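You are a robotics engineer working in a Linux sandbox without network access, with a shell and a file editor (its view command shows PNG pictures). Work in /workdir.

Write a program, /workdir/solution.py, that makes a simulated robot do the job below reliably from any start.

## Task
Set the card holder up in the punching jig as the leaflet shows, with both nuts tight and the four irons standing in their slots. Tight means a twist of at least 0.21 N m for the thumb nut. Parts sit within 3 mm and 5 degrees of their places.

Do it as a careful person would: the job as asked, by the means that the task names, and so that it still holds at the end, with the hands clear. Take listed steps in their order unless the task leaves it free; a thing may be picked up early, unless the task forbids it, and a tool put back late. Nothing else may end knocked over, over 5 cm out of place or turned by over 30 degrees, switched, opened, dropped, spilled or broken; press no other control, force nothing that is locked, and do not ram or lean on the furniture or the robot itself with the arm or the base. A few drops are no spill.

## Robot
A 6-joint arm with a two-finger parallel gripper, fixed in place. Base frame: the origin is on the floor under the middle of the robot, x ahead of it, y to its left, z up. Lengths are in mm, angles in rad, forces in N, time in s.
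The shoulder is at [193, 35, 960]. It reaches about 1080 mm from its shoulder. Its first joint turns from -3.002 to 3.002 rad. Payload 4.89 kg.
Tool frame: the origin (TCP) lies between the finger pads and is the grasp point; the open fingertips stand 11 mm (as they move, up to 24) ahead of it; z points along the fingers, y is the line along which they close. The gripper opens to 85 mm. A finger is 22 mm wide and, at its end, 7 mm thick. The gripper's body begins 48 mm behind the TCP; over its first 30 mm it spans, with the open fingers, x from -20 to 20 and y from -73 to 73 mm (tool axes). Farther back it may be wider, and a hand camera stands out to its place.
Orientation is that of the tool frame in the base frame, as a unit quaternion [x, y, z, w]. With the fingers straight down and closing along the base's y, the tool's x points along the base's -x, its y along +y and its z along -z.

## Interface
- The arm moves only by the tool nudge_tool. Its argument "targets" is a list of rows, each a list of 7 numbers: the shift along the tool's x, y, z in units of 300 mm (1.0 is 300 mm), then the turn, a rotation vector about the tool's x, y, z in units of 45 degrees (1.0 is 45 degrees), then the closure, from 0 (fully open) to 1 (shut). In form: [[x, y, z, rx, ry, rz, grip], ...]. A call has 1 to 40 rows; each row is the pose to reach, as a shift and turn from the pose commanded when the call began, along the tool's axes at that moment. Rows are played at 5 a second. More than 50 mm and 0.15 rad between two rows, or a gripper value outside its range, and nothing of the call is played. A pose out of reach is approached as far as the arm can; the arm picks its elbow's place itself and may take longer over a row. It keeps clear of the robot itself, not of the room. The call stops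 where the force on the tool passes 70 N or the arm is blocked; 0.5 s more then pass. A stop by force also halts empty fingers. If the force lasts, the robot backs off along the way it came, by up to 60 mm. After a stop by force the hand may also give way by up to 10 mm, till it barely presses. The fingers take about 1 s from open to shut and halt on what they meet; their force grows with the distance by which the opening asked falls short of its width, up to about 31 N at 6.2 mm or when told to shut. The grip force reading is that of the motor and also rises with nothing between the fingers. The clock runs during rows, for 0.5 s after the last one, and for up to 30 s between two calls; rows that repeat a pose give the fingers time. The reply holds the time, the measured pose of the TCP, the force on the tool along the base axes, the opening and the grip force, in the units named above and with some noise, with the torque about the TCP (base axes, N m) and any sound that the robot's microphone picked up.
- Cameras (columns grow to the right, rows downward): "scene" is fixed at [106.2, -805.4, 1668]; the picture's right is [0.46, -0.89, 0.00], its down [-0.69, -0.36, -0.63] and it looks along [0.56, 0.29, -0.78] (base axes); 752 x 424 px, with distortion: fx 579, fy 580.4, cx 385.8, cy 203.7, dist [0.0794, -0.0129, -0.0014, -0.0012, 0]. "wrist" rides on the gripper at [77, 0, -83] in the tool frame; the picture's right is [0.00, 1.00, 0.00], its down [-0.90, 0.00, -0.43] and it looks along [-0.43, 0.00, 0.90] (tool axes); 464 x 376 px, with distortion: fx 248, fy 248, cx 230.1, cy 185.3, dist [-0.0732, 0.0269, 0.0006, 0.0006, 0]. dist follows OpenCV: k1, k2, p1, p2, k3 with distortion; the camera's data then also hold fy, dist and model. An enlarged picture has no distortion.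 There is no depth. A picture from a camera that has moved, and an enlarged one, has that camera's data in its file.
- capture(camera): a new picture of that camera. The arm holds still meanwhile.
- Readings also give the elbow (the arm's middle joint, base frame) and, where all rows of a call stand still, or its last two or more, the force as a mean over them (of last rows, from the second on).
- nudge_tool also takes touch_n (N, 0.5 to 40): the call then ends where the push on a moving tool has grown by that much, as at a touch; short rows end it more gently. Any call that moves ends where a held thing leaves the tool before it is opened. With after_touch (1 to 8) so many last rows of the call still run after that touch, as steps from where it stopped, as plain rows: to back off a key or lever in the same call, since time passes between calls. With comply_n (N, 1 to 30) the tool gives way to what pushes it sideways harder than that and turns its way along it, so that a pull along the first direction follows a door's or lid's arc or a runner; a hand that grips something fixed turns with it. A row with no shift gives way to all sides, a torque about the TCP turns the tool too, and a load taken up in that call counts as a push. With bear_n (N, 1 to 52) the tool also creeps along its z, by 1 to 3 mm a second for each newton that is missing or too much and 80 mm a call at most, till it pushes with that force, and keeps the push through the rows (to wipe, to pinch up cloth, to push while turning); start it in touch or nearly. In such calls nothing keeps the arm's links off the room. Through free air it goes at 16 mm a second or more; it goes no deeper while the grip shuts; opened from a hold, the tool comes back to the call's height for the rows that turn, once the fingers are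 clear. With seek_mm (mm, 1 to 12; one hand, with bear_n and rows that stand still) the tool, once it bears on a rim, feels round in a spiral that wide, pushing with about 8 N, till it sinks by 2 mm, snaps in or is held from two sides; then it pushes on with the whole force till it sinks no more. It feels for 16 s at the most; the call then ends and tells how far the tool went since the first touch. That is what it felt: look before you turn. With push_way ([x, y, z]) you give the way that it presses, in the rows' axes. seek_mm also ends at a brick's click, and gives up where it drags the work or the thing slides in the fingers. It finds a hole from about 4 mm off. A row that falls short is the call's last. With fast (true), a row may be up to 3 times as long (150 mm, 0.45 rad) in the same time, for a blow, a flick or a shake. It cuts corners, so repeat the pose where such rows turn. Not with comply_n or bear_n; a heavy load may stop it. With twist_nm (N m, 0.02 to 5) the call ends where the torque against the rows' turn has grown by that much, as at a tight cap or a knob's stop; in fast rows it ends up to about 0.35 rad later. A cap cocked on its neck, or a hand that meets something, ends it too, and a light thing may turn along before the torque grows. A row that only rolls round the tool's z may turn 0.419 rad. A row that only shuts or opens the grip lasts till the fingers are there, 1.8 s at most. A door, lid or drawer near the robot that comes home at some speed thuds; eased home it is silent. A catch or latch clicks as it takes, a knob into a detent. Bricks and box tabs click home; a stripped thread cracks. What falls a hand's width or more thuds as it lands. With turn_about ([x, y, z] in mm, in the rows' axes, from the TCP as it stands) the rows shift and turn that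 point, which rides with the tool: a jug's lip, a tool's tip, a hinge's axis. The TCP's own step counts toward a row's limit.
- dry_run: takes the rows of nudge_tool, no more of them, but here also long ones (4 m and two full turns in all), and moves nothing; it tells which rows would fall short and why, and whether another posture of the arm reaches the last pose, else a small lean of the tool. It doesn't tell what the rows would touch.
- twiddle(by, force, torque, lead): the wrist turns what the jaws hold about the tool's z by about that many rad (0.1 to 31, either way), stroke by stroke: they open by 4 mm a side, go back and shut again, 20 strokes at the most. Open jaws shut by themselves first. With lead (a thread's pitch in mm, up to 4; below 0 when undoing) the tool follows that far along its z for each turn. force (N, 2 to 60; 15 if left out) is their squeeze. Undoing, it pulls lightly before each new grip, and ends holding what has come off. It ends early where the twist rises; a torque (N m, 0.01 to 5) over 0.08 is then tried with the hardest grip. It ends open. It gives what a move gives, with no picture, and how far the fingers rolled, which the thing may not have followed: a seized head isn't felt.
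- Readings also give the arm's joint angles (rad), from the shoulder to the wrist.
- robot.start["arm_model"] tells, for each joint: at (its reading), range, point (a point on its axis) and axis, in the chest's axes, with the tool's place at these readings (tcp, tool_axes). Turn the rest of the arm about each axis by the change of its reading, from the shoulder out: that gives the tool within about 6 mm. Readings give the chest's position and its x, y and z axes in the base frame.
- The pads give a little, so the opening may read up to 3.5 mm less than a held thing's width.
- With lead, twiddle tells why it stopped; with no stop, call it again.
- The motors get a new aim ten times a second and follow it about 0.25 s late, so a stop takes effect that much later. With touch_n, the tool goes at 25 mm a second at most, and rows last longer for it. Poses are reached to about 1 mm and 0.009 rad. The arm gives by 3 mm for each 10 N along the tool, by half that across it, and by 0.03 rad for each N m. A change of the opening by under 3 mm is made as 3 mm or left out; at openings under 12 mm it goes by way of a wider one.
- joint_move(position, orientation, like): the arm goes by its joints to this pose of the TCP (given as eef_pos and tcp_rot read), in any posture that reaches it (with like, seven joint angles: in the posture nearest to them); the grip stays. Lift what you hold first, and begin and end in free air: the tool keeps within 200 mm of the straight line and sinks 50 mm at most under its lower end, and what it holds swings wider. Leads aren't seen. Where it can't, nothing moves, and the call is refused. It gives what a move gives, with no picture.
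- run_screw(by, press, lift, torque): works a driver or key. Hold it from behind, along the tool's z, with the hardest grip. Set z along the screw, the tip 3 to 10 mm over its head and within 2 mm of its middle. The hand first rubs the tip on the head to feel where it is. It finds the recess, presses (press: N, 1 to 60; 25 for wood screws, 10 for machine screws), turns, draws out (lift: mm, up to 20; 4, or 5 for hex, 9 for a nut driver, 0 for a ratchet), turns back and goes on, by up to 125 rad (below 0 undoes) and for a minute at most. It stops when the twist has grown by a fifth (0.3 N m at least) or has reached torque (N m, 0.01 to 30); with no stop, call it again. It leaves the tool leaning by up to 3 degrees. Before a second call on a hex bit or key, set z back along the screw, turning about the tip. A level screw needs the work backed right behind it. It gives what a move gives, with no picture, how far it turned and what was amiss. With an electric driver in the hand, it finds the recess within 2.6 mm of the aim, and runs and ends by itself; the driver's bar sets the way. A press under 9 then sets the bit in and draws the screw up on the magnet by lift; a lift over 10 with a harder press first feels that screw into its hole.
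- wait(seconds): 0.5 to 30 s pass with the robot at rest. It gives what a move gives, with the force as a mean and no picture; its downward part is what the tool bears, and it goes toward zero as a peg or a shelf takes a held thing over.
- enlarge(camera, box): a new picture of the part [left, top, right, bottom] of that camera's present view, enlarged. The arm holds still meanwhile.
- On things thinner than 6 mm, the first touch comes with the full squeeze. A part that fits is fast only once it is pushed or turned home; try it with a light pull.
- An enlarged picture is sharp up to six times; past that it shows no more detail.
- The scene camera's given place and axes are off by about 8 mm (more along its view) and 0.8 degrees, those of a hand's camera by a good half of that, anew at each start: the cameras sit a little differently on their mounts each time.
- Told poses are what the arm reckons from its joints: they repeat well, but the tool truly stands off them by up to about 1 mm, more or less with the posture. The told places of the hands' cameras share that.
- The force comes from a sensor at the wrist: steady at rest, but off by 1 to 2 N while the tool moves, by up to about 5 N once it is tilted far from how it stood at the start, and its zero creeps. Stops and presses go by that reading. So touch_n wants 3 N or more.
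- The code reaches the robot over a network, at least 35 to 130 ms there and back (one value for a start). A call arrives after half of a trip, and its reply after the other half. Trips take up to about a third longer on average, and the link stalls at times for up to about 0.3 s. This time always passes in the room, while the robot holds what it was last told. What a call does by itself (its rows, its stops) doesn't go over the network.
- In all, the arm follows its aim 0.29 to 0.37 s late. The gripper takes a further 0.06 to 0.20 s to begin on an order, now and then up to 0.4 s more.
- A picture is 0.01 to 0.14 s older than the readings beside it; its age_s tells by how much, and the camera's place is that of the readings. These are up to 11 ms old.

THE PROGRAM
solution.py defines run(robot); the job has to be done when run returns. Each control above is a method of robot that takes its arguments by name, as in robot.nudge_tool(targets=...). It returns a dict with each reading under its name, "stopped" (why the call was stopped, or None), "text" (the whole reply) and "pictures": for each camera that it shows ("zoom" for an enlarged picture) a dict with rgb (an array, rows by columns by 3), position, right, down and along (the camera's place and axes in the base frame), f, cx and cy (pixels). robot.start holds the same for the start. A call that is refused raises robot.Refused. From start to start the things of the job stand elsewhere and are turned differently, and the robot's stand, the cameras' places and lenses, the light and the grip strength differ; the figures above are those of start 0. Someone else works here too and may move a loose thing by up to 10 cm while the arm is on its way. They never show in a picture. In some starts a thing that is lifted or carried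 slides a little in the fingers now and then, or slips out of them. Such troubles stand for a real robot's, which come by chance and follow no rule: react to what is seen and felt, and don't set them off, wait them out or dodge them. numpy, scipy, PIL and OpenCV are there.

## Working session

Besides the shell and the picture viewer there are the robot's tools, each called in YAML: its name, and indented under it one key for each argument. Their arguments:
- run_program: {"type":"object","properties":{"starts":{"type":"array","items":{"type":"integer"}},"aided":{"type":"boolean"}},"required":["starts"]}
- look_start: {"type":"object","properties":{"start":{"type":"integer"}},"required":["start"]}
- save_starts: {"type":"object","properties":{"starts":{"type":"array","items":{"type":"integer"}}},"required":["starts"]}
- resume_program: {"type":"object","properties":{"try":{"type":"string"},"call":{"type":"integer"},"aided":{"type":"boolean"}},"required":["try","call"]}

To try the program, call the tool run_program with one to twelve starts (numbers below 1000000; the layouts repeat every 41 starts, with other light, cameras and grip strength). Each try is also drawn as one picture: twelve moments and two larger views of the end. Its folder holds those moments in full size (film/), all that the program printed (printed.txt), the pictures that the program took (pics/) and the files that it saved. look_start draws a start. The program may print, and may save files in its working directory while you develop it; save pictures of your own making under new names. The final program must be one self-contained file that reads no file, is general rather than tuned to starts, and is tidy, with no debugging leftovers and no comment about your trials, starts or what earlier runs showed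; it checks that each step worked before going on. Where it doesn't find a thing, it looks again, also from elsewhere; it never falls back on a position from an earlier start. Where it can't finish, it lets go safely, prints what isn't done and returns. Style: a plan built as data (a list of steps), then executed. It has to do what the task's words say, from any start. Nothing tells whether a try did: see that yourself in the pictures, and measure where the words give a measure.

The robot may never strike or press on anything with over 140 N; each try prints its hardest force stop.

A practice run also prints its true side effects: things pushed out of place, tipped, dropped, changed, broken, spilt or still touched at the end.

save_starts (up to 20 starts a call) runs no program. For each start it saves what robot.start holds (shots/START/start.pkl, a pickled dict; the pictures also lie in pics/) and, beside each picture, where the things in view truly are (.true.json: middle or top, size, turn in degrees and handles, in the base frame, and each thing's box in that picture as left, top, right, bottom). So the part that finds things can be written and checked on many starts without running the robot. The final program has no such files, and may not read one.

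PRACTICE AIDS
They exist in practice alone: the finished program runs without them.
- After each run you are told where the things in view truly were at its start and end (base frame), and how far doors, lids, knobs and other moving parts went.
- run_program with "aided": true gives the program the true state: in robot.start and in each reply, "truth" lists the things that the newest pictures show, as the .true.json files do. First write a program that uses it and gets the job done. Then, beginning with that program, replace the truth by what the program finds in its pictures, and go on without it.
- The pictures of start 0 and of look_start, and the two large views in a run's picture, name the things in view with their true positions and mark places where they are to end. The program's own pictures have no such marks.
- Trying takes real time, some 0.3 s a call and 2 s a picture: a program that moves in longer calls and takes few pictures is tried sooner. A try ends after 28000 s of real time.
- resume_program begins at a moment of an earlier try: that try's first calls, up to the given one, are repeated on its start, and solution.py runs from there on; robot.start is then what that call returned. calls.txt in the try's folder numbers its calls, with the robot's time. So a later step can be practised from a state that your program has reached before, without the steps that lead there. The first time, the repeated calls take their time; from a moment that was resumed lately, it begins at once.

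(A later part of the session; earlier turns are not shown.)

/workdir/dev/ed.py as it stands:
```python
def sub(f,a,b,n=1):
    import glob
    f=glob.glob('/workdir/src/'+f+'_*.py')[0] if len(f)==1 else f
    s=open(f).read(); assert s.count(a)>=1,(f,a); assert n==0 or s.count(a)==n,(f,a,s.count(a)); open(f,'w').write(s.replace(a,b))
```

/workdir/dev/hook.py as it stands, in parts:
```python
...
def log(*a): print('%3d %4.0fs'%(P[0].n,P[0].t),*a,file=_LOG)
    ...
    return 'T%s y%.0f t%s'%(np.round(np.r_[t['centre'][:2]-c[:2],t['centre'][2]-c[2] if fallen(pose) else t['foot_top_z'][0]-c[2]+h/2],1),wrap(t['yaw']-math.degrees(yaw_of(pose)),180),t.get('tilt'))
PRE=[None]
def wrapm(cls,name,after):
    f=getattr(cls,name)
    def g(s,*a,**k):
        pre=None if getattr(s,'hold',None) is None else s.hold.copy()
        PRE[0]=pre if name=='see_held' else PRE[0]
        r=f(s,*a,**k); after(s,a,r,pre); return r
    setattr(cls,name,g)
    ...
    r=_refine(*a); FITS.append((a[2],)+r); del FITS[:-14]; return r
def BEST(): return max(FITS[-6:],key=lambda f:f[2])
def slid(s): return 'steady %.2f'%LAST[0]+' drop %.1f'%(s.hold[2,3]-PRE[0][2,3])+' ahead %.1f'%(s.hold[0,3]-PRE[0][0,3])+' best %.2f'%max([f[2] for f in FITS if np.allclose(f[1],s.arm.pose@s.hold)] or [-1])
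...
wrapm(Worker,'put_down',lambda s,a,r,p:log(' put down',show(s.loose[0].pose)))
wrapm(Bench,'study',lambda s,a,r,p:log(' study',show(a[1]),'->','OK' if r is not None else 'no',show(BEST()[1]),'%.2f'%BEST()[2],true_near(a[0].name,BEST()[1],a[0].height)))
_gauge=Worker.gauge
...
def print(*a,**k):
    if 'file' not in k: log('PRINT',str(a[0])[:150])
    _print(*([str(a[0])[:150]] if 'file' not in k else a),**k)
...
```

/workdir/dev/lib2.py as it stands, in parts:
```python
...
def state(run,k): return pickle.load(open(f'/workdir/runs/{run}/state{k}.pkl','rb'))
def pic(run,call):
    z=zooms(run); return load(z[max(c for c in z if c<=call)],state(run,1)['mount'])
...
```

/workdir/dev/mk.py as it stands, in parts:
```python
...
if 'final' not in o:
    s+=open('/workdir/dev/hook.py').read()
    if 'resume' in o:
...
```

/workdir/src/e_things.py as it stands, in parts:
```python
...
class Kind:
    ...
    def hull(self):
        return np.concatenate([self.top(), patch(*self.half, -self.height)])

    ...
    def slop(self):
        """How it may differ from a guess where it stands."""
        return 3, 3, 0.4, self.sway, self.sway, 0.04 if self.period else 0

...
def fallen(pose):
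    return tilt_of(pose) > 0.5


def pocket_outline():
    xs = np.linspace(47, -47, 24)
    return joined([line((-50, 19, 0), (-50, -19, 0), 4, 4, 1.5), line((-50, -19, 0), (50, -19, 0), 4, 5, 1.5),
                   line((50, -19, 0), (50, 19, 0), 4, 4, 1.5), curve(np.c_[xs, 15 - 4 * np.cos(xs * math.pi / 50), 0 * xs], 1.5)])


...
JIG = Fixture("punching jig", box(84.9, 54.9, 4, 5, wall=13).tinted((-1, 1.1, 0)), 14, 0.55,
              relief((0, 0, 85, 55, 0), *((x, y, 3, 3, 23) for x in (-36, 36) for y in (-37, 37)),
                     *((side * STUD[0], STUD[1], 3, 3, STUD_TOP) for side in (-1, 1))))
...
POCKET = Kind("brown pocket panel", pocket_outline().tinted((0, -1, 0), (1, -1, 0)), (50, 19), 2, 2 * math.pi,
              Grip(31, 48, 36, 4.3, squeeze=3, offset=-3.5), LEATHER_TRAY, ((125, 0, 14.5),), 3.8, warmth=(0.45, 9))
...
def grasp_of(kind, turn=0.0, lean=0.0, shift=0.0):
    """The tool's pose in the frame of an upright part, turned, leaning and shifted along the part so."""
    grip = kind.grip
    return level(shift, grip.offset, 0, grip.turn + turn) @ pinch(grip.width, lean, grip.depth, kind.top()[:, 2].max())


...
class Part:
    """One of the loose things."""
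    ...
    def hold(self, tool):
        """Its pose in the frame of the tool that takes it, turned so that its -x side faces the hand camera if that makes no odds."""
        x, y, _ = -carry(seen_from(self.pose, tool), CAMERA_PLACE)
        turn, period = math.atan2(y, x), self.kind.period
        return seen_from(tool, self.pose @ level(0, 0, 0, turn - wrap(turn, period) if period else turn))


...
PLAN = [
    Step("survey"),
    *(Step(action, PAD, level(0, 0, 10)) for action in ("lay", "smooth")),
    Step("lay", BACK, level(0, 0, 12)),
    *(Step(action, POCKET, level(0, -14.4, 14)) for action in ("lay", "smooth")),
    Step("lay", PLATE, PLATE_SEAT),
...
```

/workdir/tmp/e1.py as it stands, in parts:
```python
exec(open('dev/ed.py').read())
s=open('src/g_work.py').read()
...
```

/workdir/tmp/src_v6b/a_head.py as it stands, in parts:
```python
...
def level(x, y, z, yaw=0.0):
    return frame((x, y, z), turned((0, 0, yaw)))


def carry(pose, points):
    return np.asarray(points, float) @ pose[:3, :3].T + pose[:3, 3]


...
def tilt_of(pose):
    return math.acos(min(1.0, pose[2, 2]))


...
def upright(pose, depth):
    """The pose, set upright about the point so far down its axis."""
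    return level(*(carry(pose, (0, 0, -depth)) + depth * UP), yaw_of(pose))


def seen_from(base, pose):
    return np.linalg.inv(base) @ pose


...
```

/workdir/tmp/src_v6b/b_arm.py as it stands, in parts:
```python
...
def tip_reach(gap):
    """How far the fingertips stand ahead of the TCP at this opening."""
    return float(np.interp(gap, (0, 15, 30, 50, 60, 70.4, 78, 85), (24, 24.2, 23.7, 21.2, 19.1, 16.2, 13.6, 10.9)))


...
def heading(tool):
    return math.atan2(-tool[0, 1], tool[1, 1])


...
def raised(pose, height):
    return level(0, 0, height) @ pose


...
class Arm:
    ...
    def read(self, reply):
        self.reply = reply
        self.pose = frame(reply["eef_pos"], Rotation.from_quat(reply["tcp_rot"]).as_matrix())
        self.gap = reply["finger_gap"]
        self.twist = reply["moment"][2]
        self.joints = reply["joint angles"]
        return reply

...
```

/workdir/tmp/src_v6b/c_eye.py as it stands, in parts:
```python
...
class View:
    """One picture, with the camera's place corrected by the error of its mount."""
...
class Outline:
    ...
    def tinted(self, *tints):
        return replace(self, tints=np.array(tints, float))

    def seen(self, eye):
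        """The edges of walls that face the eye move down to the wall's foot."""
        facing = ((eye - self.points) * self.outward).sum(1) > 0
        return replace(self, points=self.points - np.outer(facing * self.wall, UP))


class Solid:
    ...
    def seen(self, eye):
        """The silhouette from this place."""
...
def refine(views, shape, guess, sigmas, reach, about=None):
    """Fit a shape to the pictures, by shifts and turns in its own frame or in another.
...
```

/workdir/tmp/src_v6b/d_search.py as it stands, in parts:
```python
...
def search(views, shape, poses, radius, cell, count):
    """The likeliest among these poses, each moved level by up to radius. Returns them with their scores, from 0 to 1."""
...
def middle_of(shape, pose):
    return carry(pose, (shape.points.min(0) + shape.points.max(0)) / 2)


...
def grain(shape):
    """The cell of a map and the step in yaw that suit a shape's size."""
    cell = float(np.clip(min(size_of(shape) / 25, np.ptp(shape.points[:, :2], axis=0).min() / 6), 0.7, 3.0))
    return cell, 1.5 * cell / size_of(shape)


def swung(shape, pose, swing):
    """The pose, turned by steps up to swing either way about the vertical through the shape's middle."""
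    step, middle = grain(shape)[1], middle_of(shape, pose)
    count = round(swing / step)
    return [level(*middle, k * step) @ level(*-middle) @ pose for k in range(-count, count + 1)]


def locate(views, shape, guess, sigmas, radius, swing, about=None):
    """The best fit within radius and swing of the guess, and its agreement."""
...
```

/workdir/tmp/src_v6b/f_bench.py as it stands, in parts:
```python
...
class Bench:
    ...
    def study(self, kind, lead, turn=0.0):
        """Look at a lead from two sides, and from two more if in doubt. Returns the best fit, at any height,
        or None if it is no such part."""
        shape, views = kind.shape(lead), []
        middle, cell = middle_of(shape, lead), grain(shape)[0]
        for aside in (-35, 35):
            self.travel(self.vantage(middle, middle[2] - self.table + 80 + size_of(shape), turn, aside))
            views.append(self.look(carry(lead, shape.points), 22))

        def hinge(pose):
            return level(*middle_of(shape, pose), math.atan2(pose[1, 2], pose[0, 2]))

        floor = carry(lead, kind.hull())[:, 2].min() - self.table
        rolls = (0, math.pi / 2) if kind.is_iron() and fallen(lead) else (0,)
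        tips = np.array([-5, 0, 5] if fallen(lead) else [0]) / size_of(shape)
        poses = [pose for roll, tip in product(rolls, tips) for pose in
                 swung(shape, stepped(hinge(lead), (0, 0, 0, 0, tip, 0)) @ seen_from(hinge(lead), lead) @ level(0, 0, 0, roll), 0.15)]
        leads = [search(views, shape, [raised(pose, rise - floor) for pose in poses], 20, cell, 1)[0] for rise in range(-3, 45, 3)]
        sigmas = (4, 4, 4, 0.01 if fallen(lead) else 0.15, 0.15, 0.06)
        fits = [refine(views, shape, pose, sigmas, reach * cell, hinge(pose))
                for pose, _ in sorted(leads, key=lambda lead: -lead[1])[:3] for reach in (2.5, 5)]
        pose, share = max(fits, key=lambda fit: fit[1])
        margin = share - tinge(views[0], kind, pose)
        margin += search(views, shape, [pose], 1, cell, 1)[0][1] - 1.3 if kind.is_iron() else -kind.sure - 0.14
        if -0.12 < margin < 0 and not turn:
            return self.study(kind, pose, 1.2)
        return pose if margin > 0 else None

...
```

View /workdir/tmp/z1.png

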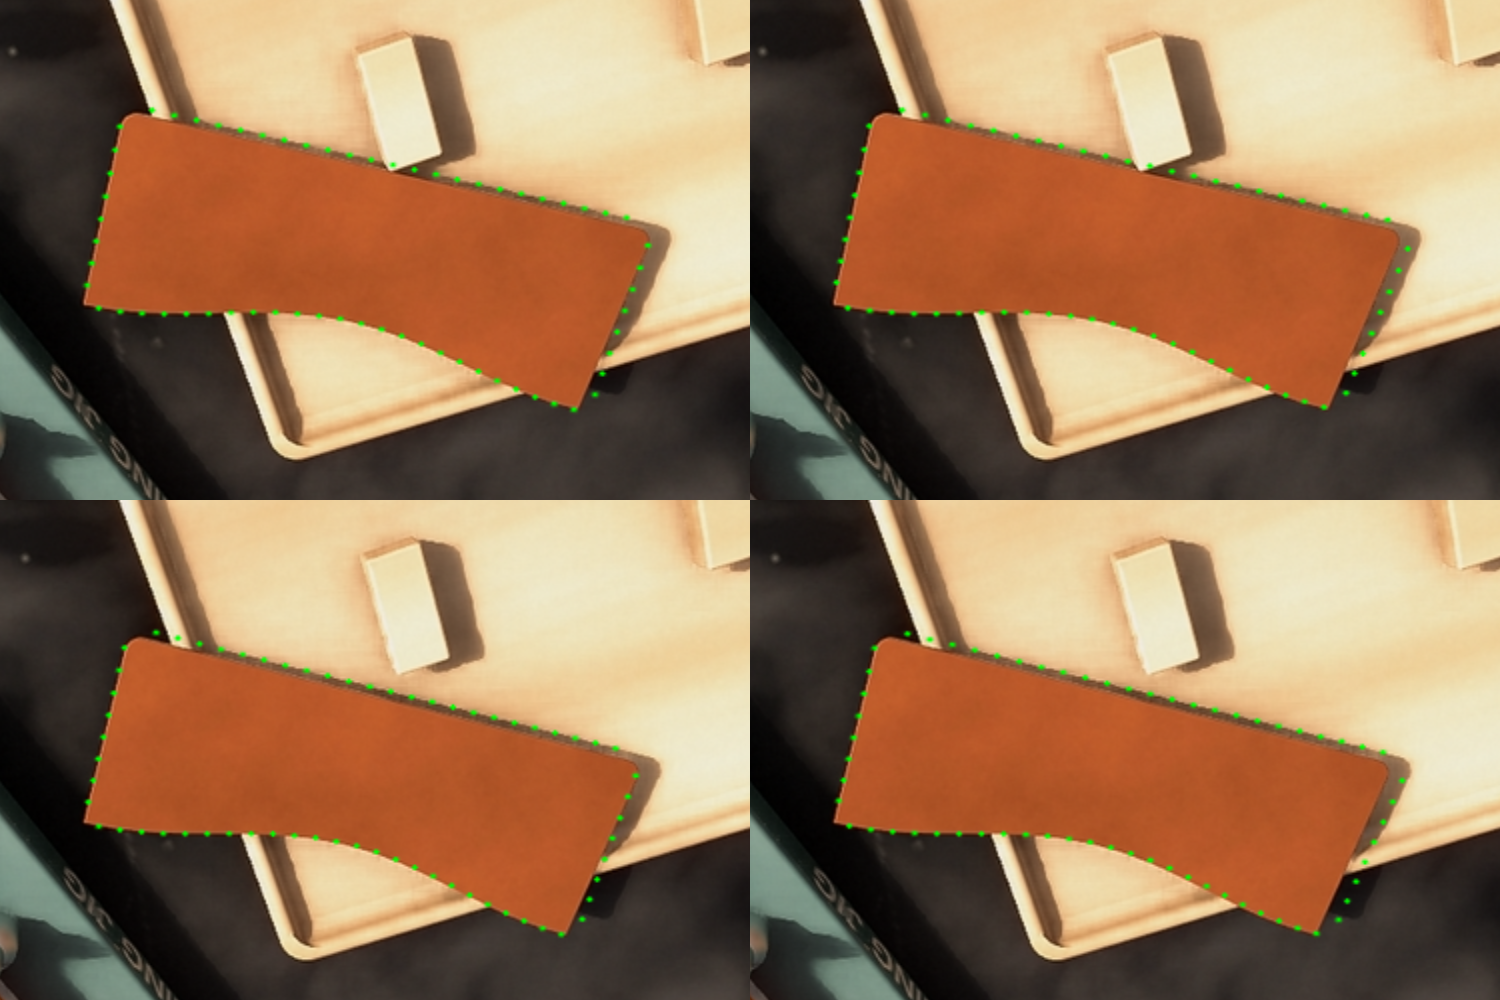

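```bash
cd /workdir; cat > dev/z15.py <<'E'
exec(open('/workdir/dev/lib2.py').read())
T={'A':[(0,-1,0),(1,-1,0)],'B':[(0,-.4,0),(1,-1,0)],'C':[(0,-.6,0),(1.6,-1.6,0)],'D':[(0,-1,0),(2.5,-2.5,0)]}
SH={k:pocket_outline().tinted(*t) for k,t in T.items()}
kind=POCKET
run='051_start166'; st=state(run,4); table=st['table']; cell=grain(kind.outline)[0]
for cs,lead in (((123,126),level(595.8,-130.8,759.9,math.radians(-130.6))),((148,151),level(593.4,-131.2,762.5,math.radians(-130.6))),((178,181),level(598.3,-137.4,762.3,math.radians(-132.6)))):
    views=[pic(run,c) for c in cs]; out=[]
    for k,shape in SH.items():
        def hinge(pose): return level(*middle_of(shape, pose), math.atan2(pose[1, 2], pose[0, 2]))
        floor = carry(lead, kind.hull())[:, 2].min() - table
        leads = [search(views, shape, [raised(pose, rise - floor) for pose in swung(shape,lead,.15)], 20, cell, 1)[0] for rise in range(-3, 45, 3)]
        p,s=max((refine(views, shape, pose, (4,4,4,.15,.15,.06), reach * cell, hinge(pose)) for pose,_ in sorted(leads, key=lambda lead: -lead[1])[:3] for reach in (2.5,5)),key=lambda f:f[1])
        out.append('%s z%.1f t%.1f %.2f'%(k,p[2,3],math.degrees(tilt_of(p)),s))
    print(cs,*out,sep=' | ')
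for d in sorted(glob.glob('runs/051_*')):
    run=d[5:]; st=state(run,4); lens=View({**st['lens'],'rgb':np.zeros((2,2,3))}); CAMT=seen_from(st['lens_tool'],lens.told); on=False; seen=set()
    for l in open(d+'/log.txt'):
        if ' STEP ' in l: on=' STEP 4 ' in l
        w=l.split()
        if on and w[2] in('found','held','placed') and w[2] not in seen:
            seen.add(w[2]); v=pic(run,int(w[0])); out=[]
            for k,shape in SH.items():
                if w[2]=='found': g=[x for x in st['loose'] if x[0]==2][0][1]; p,s=locate([v],shape,g,kind.slop(),14,.2)
                elif w[2]=='placed': g=state(run,5)['places'][JIG.name]@PLAN[4].seat; p,s=locate([v],shape,g,kind.slop(),10,0)
                else:
                    tool=v.told@np.linalg.inv(CAMT); I=np.eye(4); about=level(*carry(tool,(0,0,tip_reach(31)-2)),heading(tool))
                    p,s,g=max((locate([v],shape,g,(2,1,.15,.01,.03,.03),10,0,about)+(g,) for g in (tool@Part(kind,I,I).hold(grasp_of(kind,t)) for t in (0,math.pi))),key=lambda f:f[1])
                o=seen_from(g,p); out.append('%s %.1f %.1f %.2f'%(k,o[0,3],o[1,3],s))
            print(run[-3:],w[2][:4],*out,sep=' | ')
E
python3 dev/z15.py
```

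```text
(123, 126) | A z763.6 t7.9 0.66 | B z761.8 t0.8 0.72 | C z761.8 t1.0 0.72 | D z761.8 t0.8 0.72
(148, 151) | A z763.8 t8.7 0.60 | B z763.8 t8.7 0.63 | C z763.8 t8.7 0.63 | D z763.8 t8.7 0.63
(178, 181) | A z763.6 t8.0 0.61 | B z763.6 t7.6 0.58 | C z763.5 t7.8 0.58 | D z763.5 t7.8 0.58
166 | foun | A -1.8 0.5 1.00 | B -1.8 0.5 1.00 | C -1.8 0.5 1.00 | D -1.8 0.5 1.00
166 | held | A -4.8 -1.2 0.31 | B -4.9 -0.8 0.30 | C -4.9 -1.2 0.33 | D -4.9 -1.3 0.34
166 | plac | A -1.3 0.7 0.78 | B -1.3 0.7 0.78 | C -1.3 0.7 0.78 | D -1.3 0.7 0.78
170 | foun | A -0.9 0.6 0.98 | B -0.9 0.6 0.98 | C -0.9 0.6 0.98 | D -0.9 0.6 0.98
170 | held | A -0.8 -1.0 0.76 | B -0.8 -1.0 0.76 | C -0.8 -1.0 0.76 | D -0.8 -1.0 0.76
170 | plac | A 0.1 0.8 0.89 | B 0.0 0.1 0.60 | C 0.0 0.1 0.60 | D 0.0 0.1 0.60
175 | foun | A -1.1 2.5 0.94 | B -1.1 2.5 0.94 | C -1.1 2.5 0.94 | D -1.1 2.5 0.94
175 | held | A -0.2 0.1 0.75 | B -0.2 0.1 0.75 | C -0.2 0.1 0.75 | D -0.2 0.1 0.75
175 | plac | A -0.2 -0.0 0.53 | B -0.1 -0.2 0.49 | C -0.1 -0.2 0.49 | D -0.1 -0.2 0.49
179 | foun | A -1.4 0.6 1.00 | B -1.4 0.6 1.00 | C -1.4 0.6 1.00 | D -1.4 0.6 1.00
179 | held | A 0.7 -0.2 0.91 | B 0.7 -0.2 0.91 | C 0.7 -0.2 0.91 | D 0.7 -0.2 0.91
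179 | plac | A -0.3 0.6 0.82 | B -0.4 0.3 0.74 | C -0.4 0.4 0.71 | D -0.4 0.4 0.74
183 | foun | A -0.8 1.3 1.00 | B -0.8 1.3 1.00 | C -0.8 1.3 1.00 | D -0.8 1.3 1.00
183 | held | A 0.5 -0.5 0.85 | B 0.5 -0.5 0.85 | C 0.5 -0.5 0.85 | D 0.5 -0.5 0.85
183 | plac | A 0.1 -0.1 0.89 | B 0.2 -0.2 0.86 | C 0.2 -0.2 0.86 | D 0.2 -0.2 0.85
186 | foun | A -0.6 -0.2 1.00 | B -0.6 -0.2 0.94 | C -0.6 -0.2 0.94 | D -0.6 -0.2 0.94
186 | held | A 1.4 -0.7 0.89 | B 1.4 -0.7 0.82 | C 1.4 -0.7 0.82 | D 1.4 -0.7 0.82
186 | plac | A -0.8 0.2 0.77 | B -0.8 0.1 0.73 | C -0.8 0.1 0.73 | D -0.8 0.1 0.73
190 | foun | A 0.4 1.6 0.98 | B 0.4 1.6 0.98 | C 0.4 1.6 0.98 | D 0.4 1.6 0.98
190 | held | A 11.4 -0.4 0.34 | B 11.5 -0.4 0.33 | C 11.4 -0.4 0.33 | D 11.4 -0.4 0.35
190 | plac | A 0.4 -0.1 0.68 | B 0.4 -0.1 0.68 | C 0.4 -0.1 0.68 | D 0.4 -0.1 0.68
192 | foun | A 0.9 0.5 0.98 | B 0.9 0.5 0.98 | C 0.9 0.5 0.98 | D 0.9 0.5 0.98
192 | held | A 0.6 -0.3 0.74 | B 0.6 -0.3 0.74 | C 0.6 -0.3 0.74 | D 0.6 -0.3 0.74
192 | plac | A 0.3 -1.1 0.63 | B -0.1 0.1 0.50 | C -0.1 0.1 0.50 | D -0.1 0.1 0.50
```

```bash
cd /workdir; cat > dev/z14.py <<'E'
exec(open('/workdir/dev/lib2.py').read())
run='051_start166'; st=state(run,4); table=st['table']; kind=POCKET; shape=kind.outline; cell=grain(shape)[0]; print(cell)
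for cs,lead in (((123,126),level(595.8,-130.8,759.9,math.radians(-130.6))),((132,135),level(593.4,-131.2,762.5,math.radians(-130.6))),((148,151),level(593.4,-131.2,762.5,math.radians(-130.6))),((163,166),level(595.9,-135,762.5,math.radians(-132.5))),((178,181),level(598.3,-137.4,762.3,math.radians(-132.6)))):
    views=[pic(run,c) for c in cs]
    def hinge(pose): return level(*middle_of(shape, pose), math.atan2(pose[1, 2], pose[0, 2]))
    floor = carry(lead, kind.hull())[:, 2].min() - table
    poses=swung(shape,lead,.15)
    leads = [search(views, shape, [raised(pose, rise - floor) for pose in poses], 20, cell, 1)[0] for rise in range(-3, 45, 3)]
    for pose,sc in sorted(leads, key=lambda lead: -lead[1])[:5]:
        print(cs,'z%.0f %.2f'%(pose[2,3],sc),*['| r%.1f z%.1f t%.1f %.2f'%(reach,p[2,3],math.degrees(tilt_of(p)),s) for tilt,reach in ((.005,1),(.005,2.5),(.15,1)) for p,s in [refine(views, shape, pose, (4,4,4,tilt,tilt,.06), reach * cell, hinge(pose))]])
E
python3 dev/z14.py
```

```text
2.0884689204954814
(123, 126) z764 0.93 | r1.0 z766.9 t0.6 0.44 | r2.5 z766.9 t0.6 0.44 | r1.0 z763.6 t7.9 0.66
(123, 126) z761 0.93 | r1.0 z761.8 t0.3 0.73 | r2.5 z767.3 t0.5 0.57 | r1.0 z763.6 t7.9 0.66
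(123, 126) z758 0.93 | r1.0 z761.8 t0.3 0.72 | r2.5 z767.2 t0.6 0.60 | r1.0 z763.5 t8.0 0.66
(123, 126) z767 0.93 | r1.0 z766.9 t0.6 0.44 | r2.5 z768.3 t0.1 0.14 | r1.0 z764.3 t8.6 0.54
(123, 126) z770 0.93 | r1.0 z767.4 t0.5 0.57 | r2.5 z767.4 t0.5 0.57 | r1.0 z763.9 t8.5 0.67
(132, 135) z767 0.93 | r1.0 z766.3 t0.2 0.33 | r2.5 z766.1 t0.3 0.30 | r1.0 z762.9 t6.5 0.62
(132, 135) z764 0.93 | r1.0 z765.8 t0.4 0.33 | r2.5 z765.5 t0.4 0.33 | r1.0 z762.8 t6.1 0.62
(132, 135) z761 0.93 | r1.0 z762.2 t0.6 0.77 | r2.5 z762.2 t0.5 0.75 | r1.0 z762.8 t6.2 0.62
(132, 135) z758 0.93 | r1.0 z762.1 t0.6 0.77 | r2.5 z762.2 t0.5 0.75 | r1.0 z762.8 t6.2 0.62
(132, 135) z770 0.93 | r1.0 z766.1 t0.3 0.30 | r2.5 z766.1 t0.3 0.30 | r1.0 z762.9 t6.5 0.62
(148, 151) z767 0.94 | r1.0 z768.6 t0.1 0.33 | r2.5 z768.6 t0.1 0.33 | r1.0 z763.8 t8.7 0.60
(148, 151) z761 0.94 | r1.0 z762.3 t0.4 0.83 | r2.5 z768.6 t0.2 0.33 | r1.0 z762.3 t0.1 0.62
(148, 151) z764 0.94 | r1.0 z762.5 t0.2 0.34 | r2.5 z768.6 t0.2 0.33 | r1.0 z763.7 t8.8 0.57
(148, 151) z758 0.93 | r1.0 z762.2 t0.4 0.83 | r2.5 z762.5 t0.2 0.35 | r1.0 z763.5 t8.9 0.60
(148, 151) z770 0.93 | r1.0 z768.2 t0.4 0.24 | r2.5 z768.6 t0.1 0.33 | r1.0 z763.8 t8.7 0.60
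(163, 166) z767 0.94 | r1.0 z766.8 t0.5 0.50 | r2.5 z766.8 t0.5 0.49 | r1.0 z763.6 t9.4 0.57
(163, 166) z764 0.94 | r1.0 z766.2 t0.5 0.50 | r2.5 z766.7 t0.5 0.51 | r1.0 z763.1 t9.8 0.64
(163, 166) z761 0.94 | r1.0 z766.7 t0.5 0.50 | r2.5 z766.2 t0.5 0.50 | r1.0 z763.1 t9.9 0.64
(163, 166) z758 0.94 | r1.0 z762.0 t0.6 0.94 | r2.5 z762.0 t0.6 0.94 | r1.0 z763.2 t8.1 0.61
(163, 166) z770 0.94 | r1.0 z766.8 t0.5 0.50 | r2.5 z766.8 t0.5 0.49 | r1.0 z763.7 t8.9 0.58
(178, 181) z764 0.94 | r1.0 z762.3 t0.7 0.98 | r2.5 z762.3 t0.7 0.96 | r1.0 z763.6 t8.0 0.60
(178, 181) z761 0.94 | r1.0 z762.3 t0.7 0.98 | r2.5 z762.3 t0.7 0.96 | r1.0 z763.6 t8.1 0.59
(178, 181) z767 0.94 | r1.0 z767.2 t0.3 0.33 | r2.5 z767.3 t0.2 0.27 | r1.0 z763.7 t8.4 0.59
(178, 181) z770 0.94 | r1.0 z767.3 t0.2 0.30 | r2.5 z767.3 t0.2 0.27 | r1.0 z763.6 t8.2 0.60
(178, 181) z758 0.94 | r1.0 z762.3 t0.7 0.98 | r2.5 z762.3 t0.7 0.96 | r1.0 z763.6 t8.0 0.60
```

```bash
cd /workdir; python3 - <<'E'
exec(open('dev/ed.py').read())
sub('f','''        fits = [refine(views, shape, pose, sigmas, reach * cell, hinge(pose))
                for pose, _ in sorted(leads, key=lambda lead: -lead[1])[:3] for reach in (2.5, 5)]
''','''        ranked = [pose for pose, _ in sorted(leads, key=lambda lead: -lead[1])]
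        fits = [refine(views, shape, pose, sigmas, reach * cell, hinge(pose)) for pose in ranked[:3] for reach in (2.5, 5)]
        if not fallen(lead):
            fits += [refine(views, shape, upright(pose, 0), (4, 4, 4, 0.005, 0.005, 0.06), cell) for pose in ranked[:5]]
''')
s=open('dev/hook.py').read(); s=s.replace("max(FITS[-6:],key","max(FITS[-NF[0]:],key").replace("PRE=[None]\n","PRE=[None]; NF=[6]\n").replace("wrapm(Bench,'study',lambda s,a,r,p:log(","wrapm(Bench,'study',lambda s,a,r,p:NF.__setitem__(0,6 if fallen(a[1]) else 11) or log(")
open('dev/hook.py','w').write(s)
E
sed -n '/STEP 4 /,/STEP 7 /p' runs/051_start190/log.txt | cut -c1-170; sed -n '/STEP 23 /,$p' runs/051_start183/log.txt | cut -c1-170; for s in 166 190; do sed -n '/STEP 11 /,/STEP 12 /p' runs/051_start$s/log.txt | cut -c1-170; done
```

```text
 93  160s STEP 4 lay the brown pocket panel (real 148s)
 96  165s  found [452.0 475.4 764.2 y-32.7 t0.0] 0.98 T[-0.  -0.4  0.8] y-0 t0
104  179s    STOP nudge_tool stopped in row 5: the held thing left the tool; the commanded pose is  [516.4, 423.7, 832.4]
104  179s PRINT lay the brown pocket panel: the arm stopped: stopped in row 5: the held thing left the tool; the commanded pose is now the measured one
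112  189s  study [452.0 475.4 764.2 y-32.7 t0.0] -> no [472.8 452.7 791.2 y-33.4 t9.1] 0.22 T[ 28.2  -7.5 -32.2] y6 t5
118  193s  leads 500,447,t0
124  200s  study [499.7 446.7 760.0 y-27.5 t0.0] -> OK [500.2 445.7 762.1 y-27.4 t3.4] 0.76 T[ 0.8 -0.7 -3.1] y0 t5
124  200s  grasp unease 7.9 lean 0.51 wrist 0.8
127  205s  found [500.6 445.3 761.9 y-26.9 t3.4] 0.70 T[ 0.5 -0.3 -2.9] y-0 t5
138  222s  held  steady 0.85 drop -0.2 ahead -0.7 best 0.85 gap 31.2 T[ 1.  -0.5 -0.1] y0 t1
143  233s  insert short 1.6 [0.  0.3] [2.9, -1.4, 0.8]
146  236s  placed [0.4 -0.1 -0.6 y0.1 t0.0] 0.68 T[ 0.9 -0.5  0. ] y0 t0
146  236s STEP 5 smooth the brown pocket panel (real 232s)
152  248s  feel -0.8
157  259s  feel -0.8
157  259s STEP 6 lay the clear guide plate (real 252s)
162  265s  found [720.3 136.5 785.1 y-46.2 t0.0] 0.88 T[ 0.7 -0.5 -2. ] y0 t0
167  273s SLIDE injected 9.3
171  280s  glance punching jig 0.34 [-0.2 0.2 0.0 y-0.3 t0.0]
172  280s  held SLID steady 0.31 drop 6.9 ahead 0.5 best 0.61 gap 19.2 T[-0.8  1.2 -4.3] y0 t0
178  289s  insert short 25.5 [-0. -0.] [0.3, 0.0, -1.0]
183  293s  held  steady 0.64 drop 1.1 ahead -1.0 best 0.64 gap 19.2 T[ 1.  -0.3 -5.3] y-0 t4
194  310s   settle 9 [0.1  0.26]
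195  316s  insert short 0.6 [ 0.4 -0.2] [0.7, 0.0, -0.3]
198  319s  placed [-0.3 0.4 -0.1 y-0.1 t0.0] 0.83 T[ 0.7 -0.2 -2. ] y-1 t0
198  319s STEP 7 lay the left fibre washer (real 312s)
577 1154s STEP 23 stand the right wide stitching iron (real 1302s)
581 1160s  found [589.4 540.7 859.2 y-2.3 t0.0] 0.93 T[0.6 0.3 0.8] y0 t1
585 1168s    STOP nudge_tool stopped in row 5: the held thing left the tool; the commanded pose is  [589.4, 540.9, 907.4]
585 1168s PRINT stand the right wide stitching iron: the arm stopped: stopped in row 5: the held thing left the tool; the commanded pose is now the measured one
593 1178s  study [589.4 540.7 859.2 y-2.3 t0.0] -> OK [589.0 542.5 859.1 y-2.8 t0.1] 0.89 T[1.  0.5 0.9] y-0 t0
596 1182s  found [589.5 542.6 859.3 y-3.2 t0.0] 0.82 T[0.5 0.4 0.7] y0 t0
605 1200s  held  steady 0.88 drop -0.0 ahead 0.1 best 0.88 gap 8.0 T[ 0.7 -0.   1.4] y-1 t0
609 1206s  held  steady 0.94 drop -0.0 ahead 0.1 best 0.94 gap 8.0 T[-0.1  0.2  0.4] y-1 t0
614 1218s  insert short -0.4 [0.3 0.4] [-0.4, -0.6, 4.5]
615 1219s  lean [-2.9, 1.7, 4.4] [-1.1  0.5  1.8]
618 1223s  placed [-0.5 1.6 -0.1 y0.2 t2.7] 0.96 T[ 0.8 -0.   0.2] y1 t1
619 1225s END real 1367s
356  663s STEP 11 start the right thumb nut (real 741s)
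359  669s  glance iron tray 0.79 [-3.3 1.4 0.0 y-0.0 t0.0]
361  671s  found [612.4 -654.1 786.0 y-91.1 t0.0] 0.82 T[-0.4  1.1 -0. ] y0 t0
366  680s    STOP nudge_tool stopped in row 5: the held thing left the tool; the commanded pose is  [612.4, -653.9, 833.3]
366  680s PRINT start the right thumb nut: the arm stopped: stopped in row 5: the held thing left the tool; the commanded pose is now the measured one
376  692s  study [612.4 -654.1 786.0 y-91.1 t0.0] -> OK [612.5 -654.3 785.3 y-100.0 t2.7] 0.90 T[-1.2  1.3  0.7] y9 t0
379  697s  glance iron tray 0.65 [-3.1 1.6 0.0 y0.0 t0.0]
381  699s  found [611.9 -654.3 785.8 y-100.0 t2.7] 0.64 T[-0.7  1.4  0.2] y9 t0
393  718s  held  steady 0.78 drop 0.1 ahead -0.8 best 0.78 gap 28.0 T[-0.8  1.7 -0.7] y53 t3
400  730s  insert short -0.7 [-0.6 -0.2] [0.6, 0.1, 0.7]
403  733s  placed [-0.9 -0.4 0.3 y-0.0 t0.0] 0.86 T[-1.4  2.  -0.7] y53 t0
403  733s STEP 12 run down the right thumb nut (real 789s)
302  595s STEP 11 start the right thumb nut (real 626s)
307  602s  found [848.0 9.8 786.1 y-46.3 t0.0] 0.93 T[ 1.  -0.8 -0.1] y0 t0
313  613s    STOP nudge_tool stopped in row 5: the held thing left the tool; the commanded pose is  [848.0, 9.9, 832.6]
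313  613s PRINT start the right thumb nut: the arm stopped: stopped in row 5: the held thing left the tool; the commanded pose is now the measured one
321  622s  study [848.0 9.8 786.1 y-46.3 t0.0] -> OK [847.4 9.8 785.9 y-51.2 t1.5] 0.88 T[ 0.5 -1.2  0.1] y5 t0
326  628s  found [847.6 9.8 786.4 y-51.2 t1.5] 0.89 T[ 0.3 -1.2 -0.4] y5 t0
336  645s  held  steady 0.62 drop 0.2 ahead -0.4 best 0.62 gap 27.3 T[ 0.3 -0.6 -0.6] y-14 t1
339  651s  insert short -0.6 [-0.1 -0.1] [0.0, -0.1, 0.1]
342  654s  placed [0.9 0.3 0.2 y-0.0 t0.0] 1.00 T[ 0.3 -0.5 -0.8] y-14 t0
342  654s STEP 12 run down the right thumb nut (real 665s)
```

```bash
cd /workdir && ls && wc -l src/*.py && cat dev/mk.py
```

```text
dev
pics
runs
shots
solution.py
src
start0
tmp
   83 src/a_head.py
  181 src/b_arm.py
  219 src/c_eye.py
   94 src/d_search.py
  275 src/e_things.py
  333 src/f_bench.py
  407 src/g_work.py
 1592 total
"""mk.py [final] [resume=DIR:STEP] [only=python-expr] [extra=file]"""
import sys,glob,pickle
o=dict(a.split('=',1) if '=' in a else (a,1) for a in sys.argv[1:])
s=''.join(open(f).read() for f in sorted(glob.glob('/workdir/src/[a-z]_*.py')))
if 'final' not in o:
    s+=open('/workdir/dev/hook.py').read()
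    if 'resume' in o:
        d,k=o['resume'].split(':'); b=open(f'/workdir/runs/{d}/state{k}.pkl','rb').read(); s+='RESUME=%r\n'%b; print('resume at call',pickle.loads(b)['call'])
    if 'only' in o: s+='ONLY=%s\n'%o['only']
    if 'drops' in o: s+='DROPS=%s\n'%o['drops']
    if 'slides' in o: s+='SLIDES=%s\n'%o['slides']
    if 'seed' in o: s+='SEED=%s\n'%o['seed']
    if 'extra' in o: s+=open(o['extra']).read()
open('/workdir/solution.py','w').write(s); compile(s,'solution.py','exec')
```

```bash
cd /workdir && cat src/a_*.py src/b_*.py
```

```text
"""Set the card holder up in the punching jig, in the order that the leaflet shows.

Lengths are in mm and angles in rad. A pose is a 4x4 matrix. A part's frame lies in the
middle of its top face, with x along its long side and z up.
"""
import math
from contextlib import suppress
from dataclasses import dataclass, replace
from functools import lru_cache
from itertools import product

import cv2
import numpy as np
from scipy.ndimage import gaussian_filter1d
from scipy.spatial.distance import cdist
from scipy.spatial.transform import Rotation


class Trouble(Exception):
    """A step did not work as it should."""


# ---------------------------------------------------------------- geometry

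UP = np.array([0.0, 0.0, 1.0])


def wrap(angle, period=2 * math.pi):
    return (angle + period / 2) % period - period / 2


def unit(vectors):
    return vectors / (np.linalg.norm(vectors, axis=-1, keepdims=True) + 1e-12)


def turned(vector):
    return cv2.Rodrigues(np.asarray(vector, float))[0]


def turn_of(matrix):
    return Rotation.from_matrix(matrix).as_rotvec()


def frame(place, axes):
    pose = np.eye(4)
    pose[:3, :3], pose[:3, 3] = axes, place
    return pose


def level(x, y, z, yaw=0.0):
    return frame((x, y, z), turned((0, 0, yaw)))


def carry(pose, points):
    return np.asarray(points, float) @ pose[:3, :3].T + pose[:3, 3]


def yaw_of(pose):
    return math.atan2(pose[1, 0], pose[0, 0])


def tilt_of(pose):
    return math.acos(min(1.0, pose[2, 2]))


def stepped(pose, step):
    """The pose, shifted along and turned about its own axes."""
    return pose @ frame(step[:3], turned(step[3:]))


def upright(pose, depth):
    """The pose, set upright about the point so far down its axis."""
    return level(*(carry(pose, (0, 0, -depth)) + depth * UP), yaw_of(pose))


def seen_from(base, pose):
    return np.linalg.inv(base) @ pose


def apart(a, b):
    """Level distance between two poses."""
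    return float(np.linalg.norm(a[:2, 3] - b[:2, 3]))


# ---------------------------------------------------------------- the arm

FINGERS_DOWN = frame((0, 0, 0), np.diag([-1.0, 1.0, -1.0]))
FULL_GAP = 85.0
CAMERA_PLACE = (77, 0, -83)     # in the tool's frame
FELL_SHORT = "it fell short"
WRIST_RANGE = 2.95
WRIST_BACK, WRIST_LINK, STRETCH = 242.0, 100.0, 810.0


def tip_reach(gap):
    """How far the fingertips stand ahead of the TCP at this opening."""
    return float(np.interp(gap, (0, 15, 30, 50, 60, 70.4, 78, 85), (24, 24.2, 23.7, 21.2, 19.1, 16.2, 13.6, 10.9)))


def tool_at(place, yaw, lean=0.0):
    """Fingers down, or leaning the way of yaw; the hand camera stands behind the TCP and looks that way."""
    return stepped(level(*place, yaw), (0, 0, 0, 0, -lean, 0)) @ FINGERS_DOWN


def heading(tool):
    return math.atan2(-tool[0, 1], tool[1, 1])


def lean_of(tool):
    return math.acos(min(1.0, -tool[2, 2]))


def raised(pose, height):
    return level(0, 0, height) @ pose


def moved_by(tool, ahead, aside):
    return level(*turned(heading(tool) * UP) @ (ahead, aside, 0)) @ tool


def at_height(pose, z):
    return raised(pose, z - pose[2, 3])


class Arm:
    """Moves to poses in the base frame. Rows count from the commanded pose, which is not
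    told, so a small Kalman filter keeps track of it from the measured ones."""

    SCATTER = np.diag([0.35 ** 2] * 2 + [0.6 ** 2] + [0.003 ** 2] * 3)

    def __init__(self, robot):
        self.robot = robot
        model = robot.start["arm_model"]
        self.axis = np.array(model["point"][0][:2]) + robot.start["chest position"][:2]
        self.shoulder_z = robot.start["chest position"][2]
        self.side = abs(np.dot(np.subtract(model["tcp"], model["point"][0]), model["axis"][1]))
        self.opening = robot.start["finger_gap"]
        self.lost_at = None
        self.read(robot.start)
        self.resync()

    def read(self, reply):
        self.reply = reply
        self.pose = frame(reply["eef_pos"], Rotation.from_quat(reply["tcp_rot"]).as_matrix())
        self.gap = reply["finger_gap"]
        self.twist = reply["moment"][2]
        self.joints = reply["joint angles"]
        return reply

    def resync(self):
        self.aim, self.doubt = self.pose.copy(), 4 * self.SCATTER

    def polar(self, place):
        x, y = np.asarray(place)[:2] - self.axis
        return math.hypot(x, y), math.atan2(y, x)

    def shoulder_turn(self, place):
        radius, bearing = self.polar(place)
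        return bearing - math.asin(min(1.0, self.side / radius))

    def wrist(self, tool):
        """The middles of the wrist's outer and inner joint, and the inner one's axis."""
        outer = carry(tool, (0, 0, -WRIST_BACK))
        turn = self.shoulder_turn(outer)
        across = np.array([-math.sin(turn), math.cos(turn), 0])
        return outer, outer - WRIST_LINK * unit(np.cross(tool[:3, 2], across)), across

    def wrist_turn(self, tool):
        return math.atan2(*self.wrist(tool)[2] @ tool[:3, :2])

    def ceiling(self, tool):
        """The greatest height at which the arm reaches this place with the tool turned so."""
        _, inner, across = self.wrist(at_height(tool, 0))
        out = (inner[:2] - self.axis) @ (across[1], -across[0])
        return self.shoulder_z - inner[2] + math.sqrt(STRETCH ** 2 - out ** 2) if 150 < out < STRETCH else 0.0

    def reaches(self, tool):
        return tool[2, 3] < self.ceiling(tool) and abs(self.wrist_turn(tool)) < WRIST_RANGE

    def path(self, goal, stride):
        """Poses from the present aim to the goal: round the robot, and with the wrist in its range."""
        start = self.aim
        (r0, b0), (r1, b1) = self.polar(start[:3, 3]), self.polar(goal[:3, 3])
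        b1 = b0 + wrap(b1 - b0)
        wrist_now = self.joints[6] + wrap(self.wrist_turn(start) - self.joints[6])
        swing = wrap(self.shoulder_turn(goal[:3, 3]) - self.shoulder_turn(start[:3, 3])) - self.wrist_turn(goal) + wrist_now
        swing += wrap(heading(goal) - heading(start) - swing)
        rest = turn_of((turned((0, 0, swing)) @ start[:3, :3]).T @ goal[:3, :3])
        length = math.hypot(r1 - r0, max(r0, r1) * (b1 - b0), goal[2, 3] - start[2, 3])
        count = max(1, math.ceil(length / stride), math.ceil((abs(swing) + np.linalg.norm(rest)) / 0.14))
        shares = np.arange(1, count + 1) / count
        if count > 1 and stride > 15:
            shares = np.r_[0.4 / count, shares[:-1], 1 - 0.3 / count, 1]
        poses = []
        for s in shares:
            radius, bearing = r0 + s * (r1 - r0), b0 + s * (b1 - b0)
            place = (*(self.axis + radius * np.array([math.cos(bearing), math.sin(bearing)])),
                     start[2, 3] + s * (goal[2, 3] - start[2, 3]))
            poses.append(frame(place, turned((0, 0, s * swing)) @ start[:3, :3] @ turned(s * rest)))
        return poses

    def play(self, poses, **options):
        """One call of rows. Returns why it stopped, or None."""
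        start, closure = self.aim, min(1.0, max(0.0, 1 - self.opening / FULL_GAP))
        rows = [[*map(float, step[:3, 3] / 300), *map(float, turn_of(step[:3, :3]) / (math.pi / 4)), closure]
                for step in (seen_from(start, pose) for pose in poses)]
        why = self.read(self.robot.nudge_tool(targets=rows, **options))["stopped"]
        way = poses[-1][:3, 3] - start[:3, 3]
        if why and "left the tool" in why:
            self.lost_at = self.pose
        if why and "row's line" in why and 0 < np.linalg.norm(way) and np.allclose(start[:3, :3], poses[-1][:3, :3], atol=0.01):
            way = way / np.linalg.norm(way)
            self.aim = frame(start[:3, 3] + way * (way @ (self.pose - start)[:3, 3]), start[:3, :3])
            self.doubt[:3, :3] += np.outer(way, way)
        elif why or set(options) - {"touch_n"}:
            self.resync()
        elif np.linalg.norm((self.pose - poses[-1])[:3, 3]) > 5:
            self.resync()
            why = FELL_SHORT
        else:
            self.aim = poses[-1]
            if not options and any(apart(pose, start) > 1.5 or np.abs((pose - start)[2, :2]).sum() > 0.01 for pose in poses):
                self.track(way)
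        return why

    def track(self, way):
        lever = np.eye(6)
        lever[:3, 3:] = np.cross(np.eye(3), way).T
        doubt = lever @ self.doubt @ lever.T + 0.01 * self.SCATTER
        gain = doubt @ np.linalg.inv(doubt + self.SCATTER)
        step = gain @ np.r_[(self.pose - self.aim)[:3, 3], turn_of(self.pose[:3, :3] @ self.aim[:3, :3].T)]
        self.aim = frame(self.aim[:3, 3] + step[:3], turned(step[3:]) @ self.aim[:3, :3])
        self.doubt = (np.eye(6) - gain) @ doubt

    def move(self, *goals, stride=40.0, **options):
        """Go through the goals in turn. Returns why the arm stopped short, or None."""
        for goal in goals:
            poses = self.path(goal, stride)
            size = 40 if np.allclose(goal[:3, :3], self.aim[:3, :3], atol=0.5) and len(poses) < 39 else 20
            for first in range(0, len(poses), size):
                part = poses[first:first + size]
                why = self.play(part + part[-1:], **options)
                if why:
                    return why
        return None

    def settle(self, goal, point, within):
        """The arm comes to rest up to a millimetre off its aim, and elsewhere after each little nod.
        Nod until this point of the tool stands over its place at the goal."""
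        for count in range(12):
            if np.linalg.norm((carry(goal, point) - carry(self.pose, point))[:2]) < within + 0.02 * count:
                return
            nod = stepped(goal, (0, 0, 0, 0.02 * math.cos(2.4 * count), 0.02 * math.sin(2.4 * count), 0))
            self.play([nod, nod, goal, goal])

    def fingers(self, opening):
        self.opening = opening
        return self.play([self.aim] * 3)

    def twiddle(self, **options):
        why = self.read(self.robot.twiddle(**options))["stopped"]
        self.opening = self.gap
        self.resync()
        return why
```

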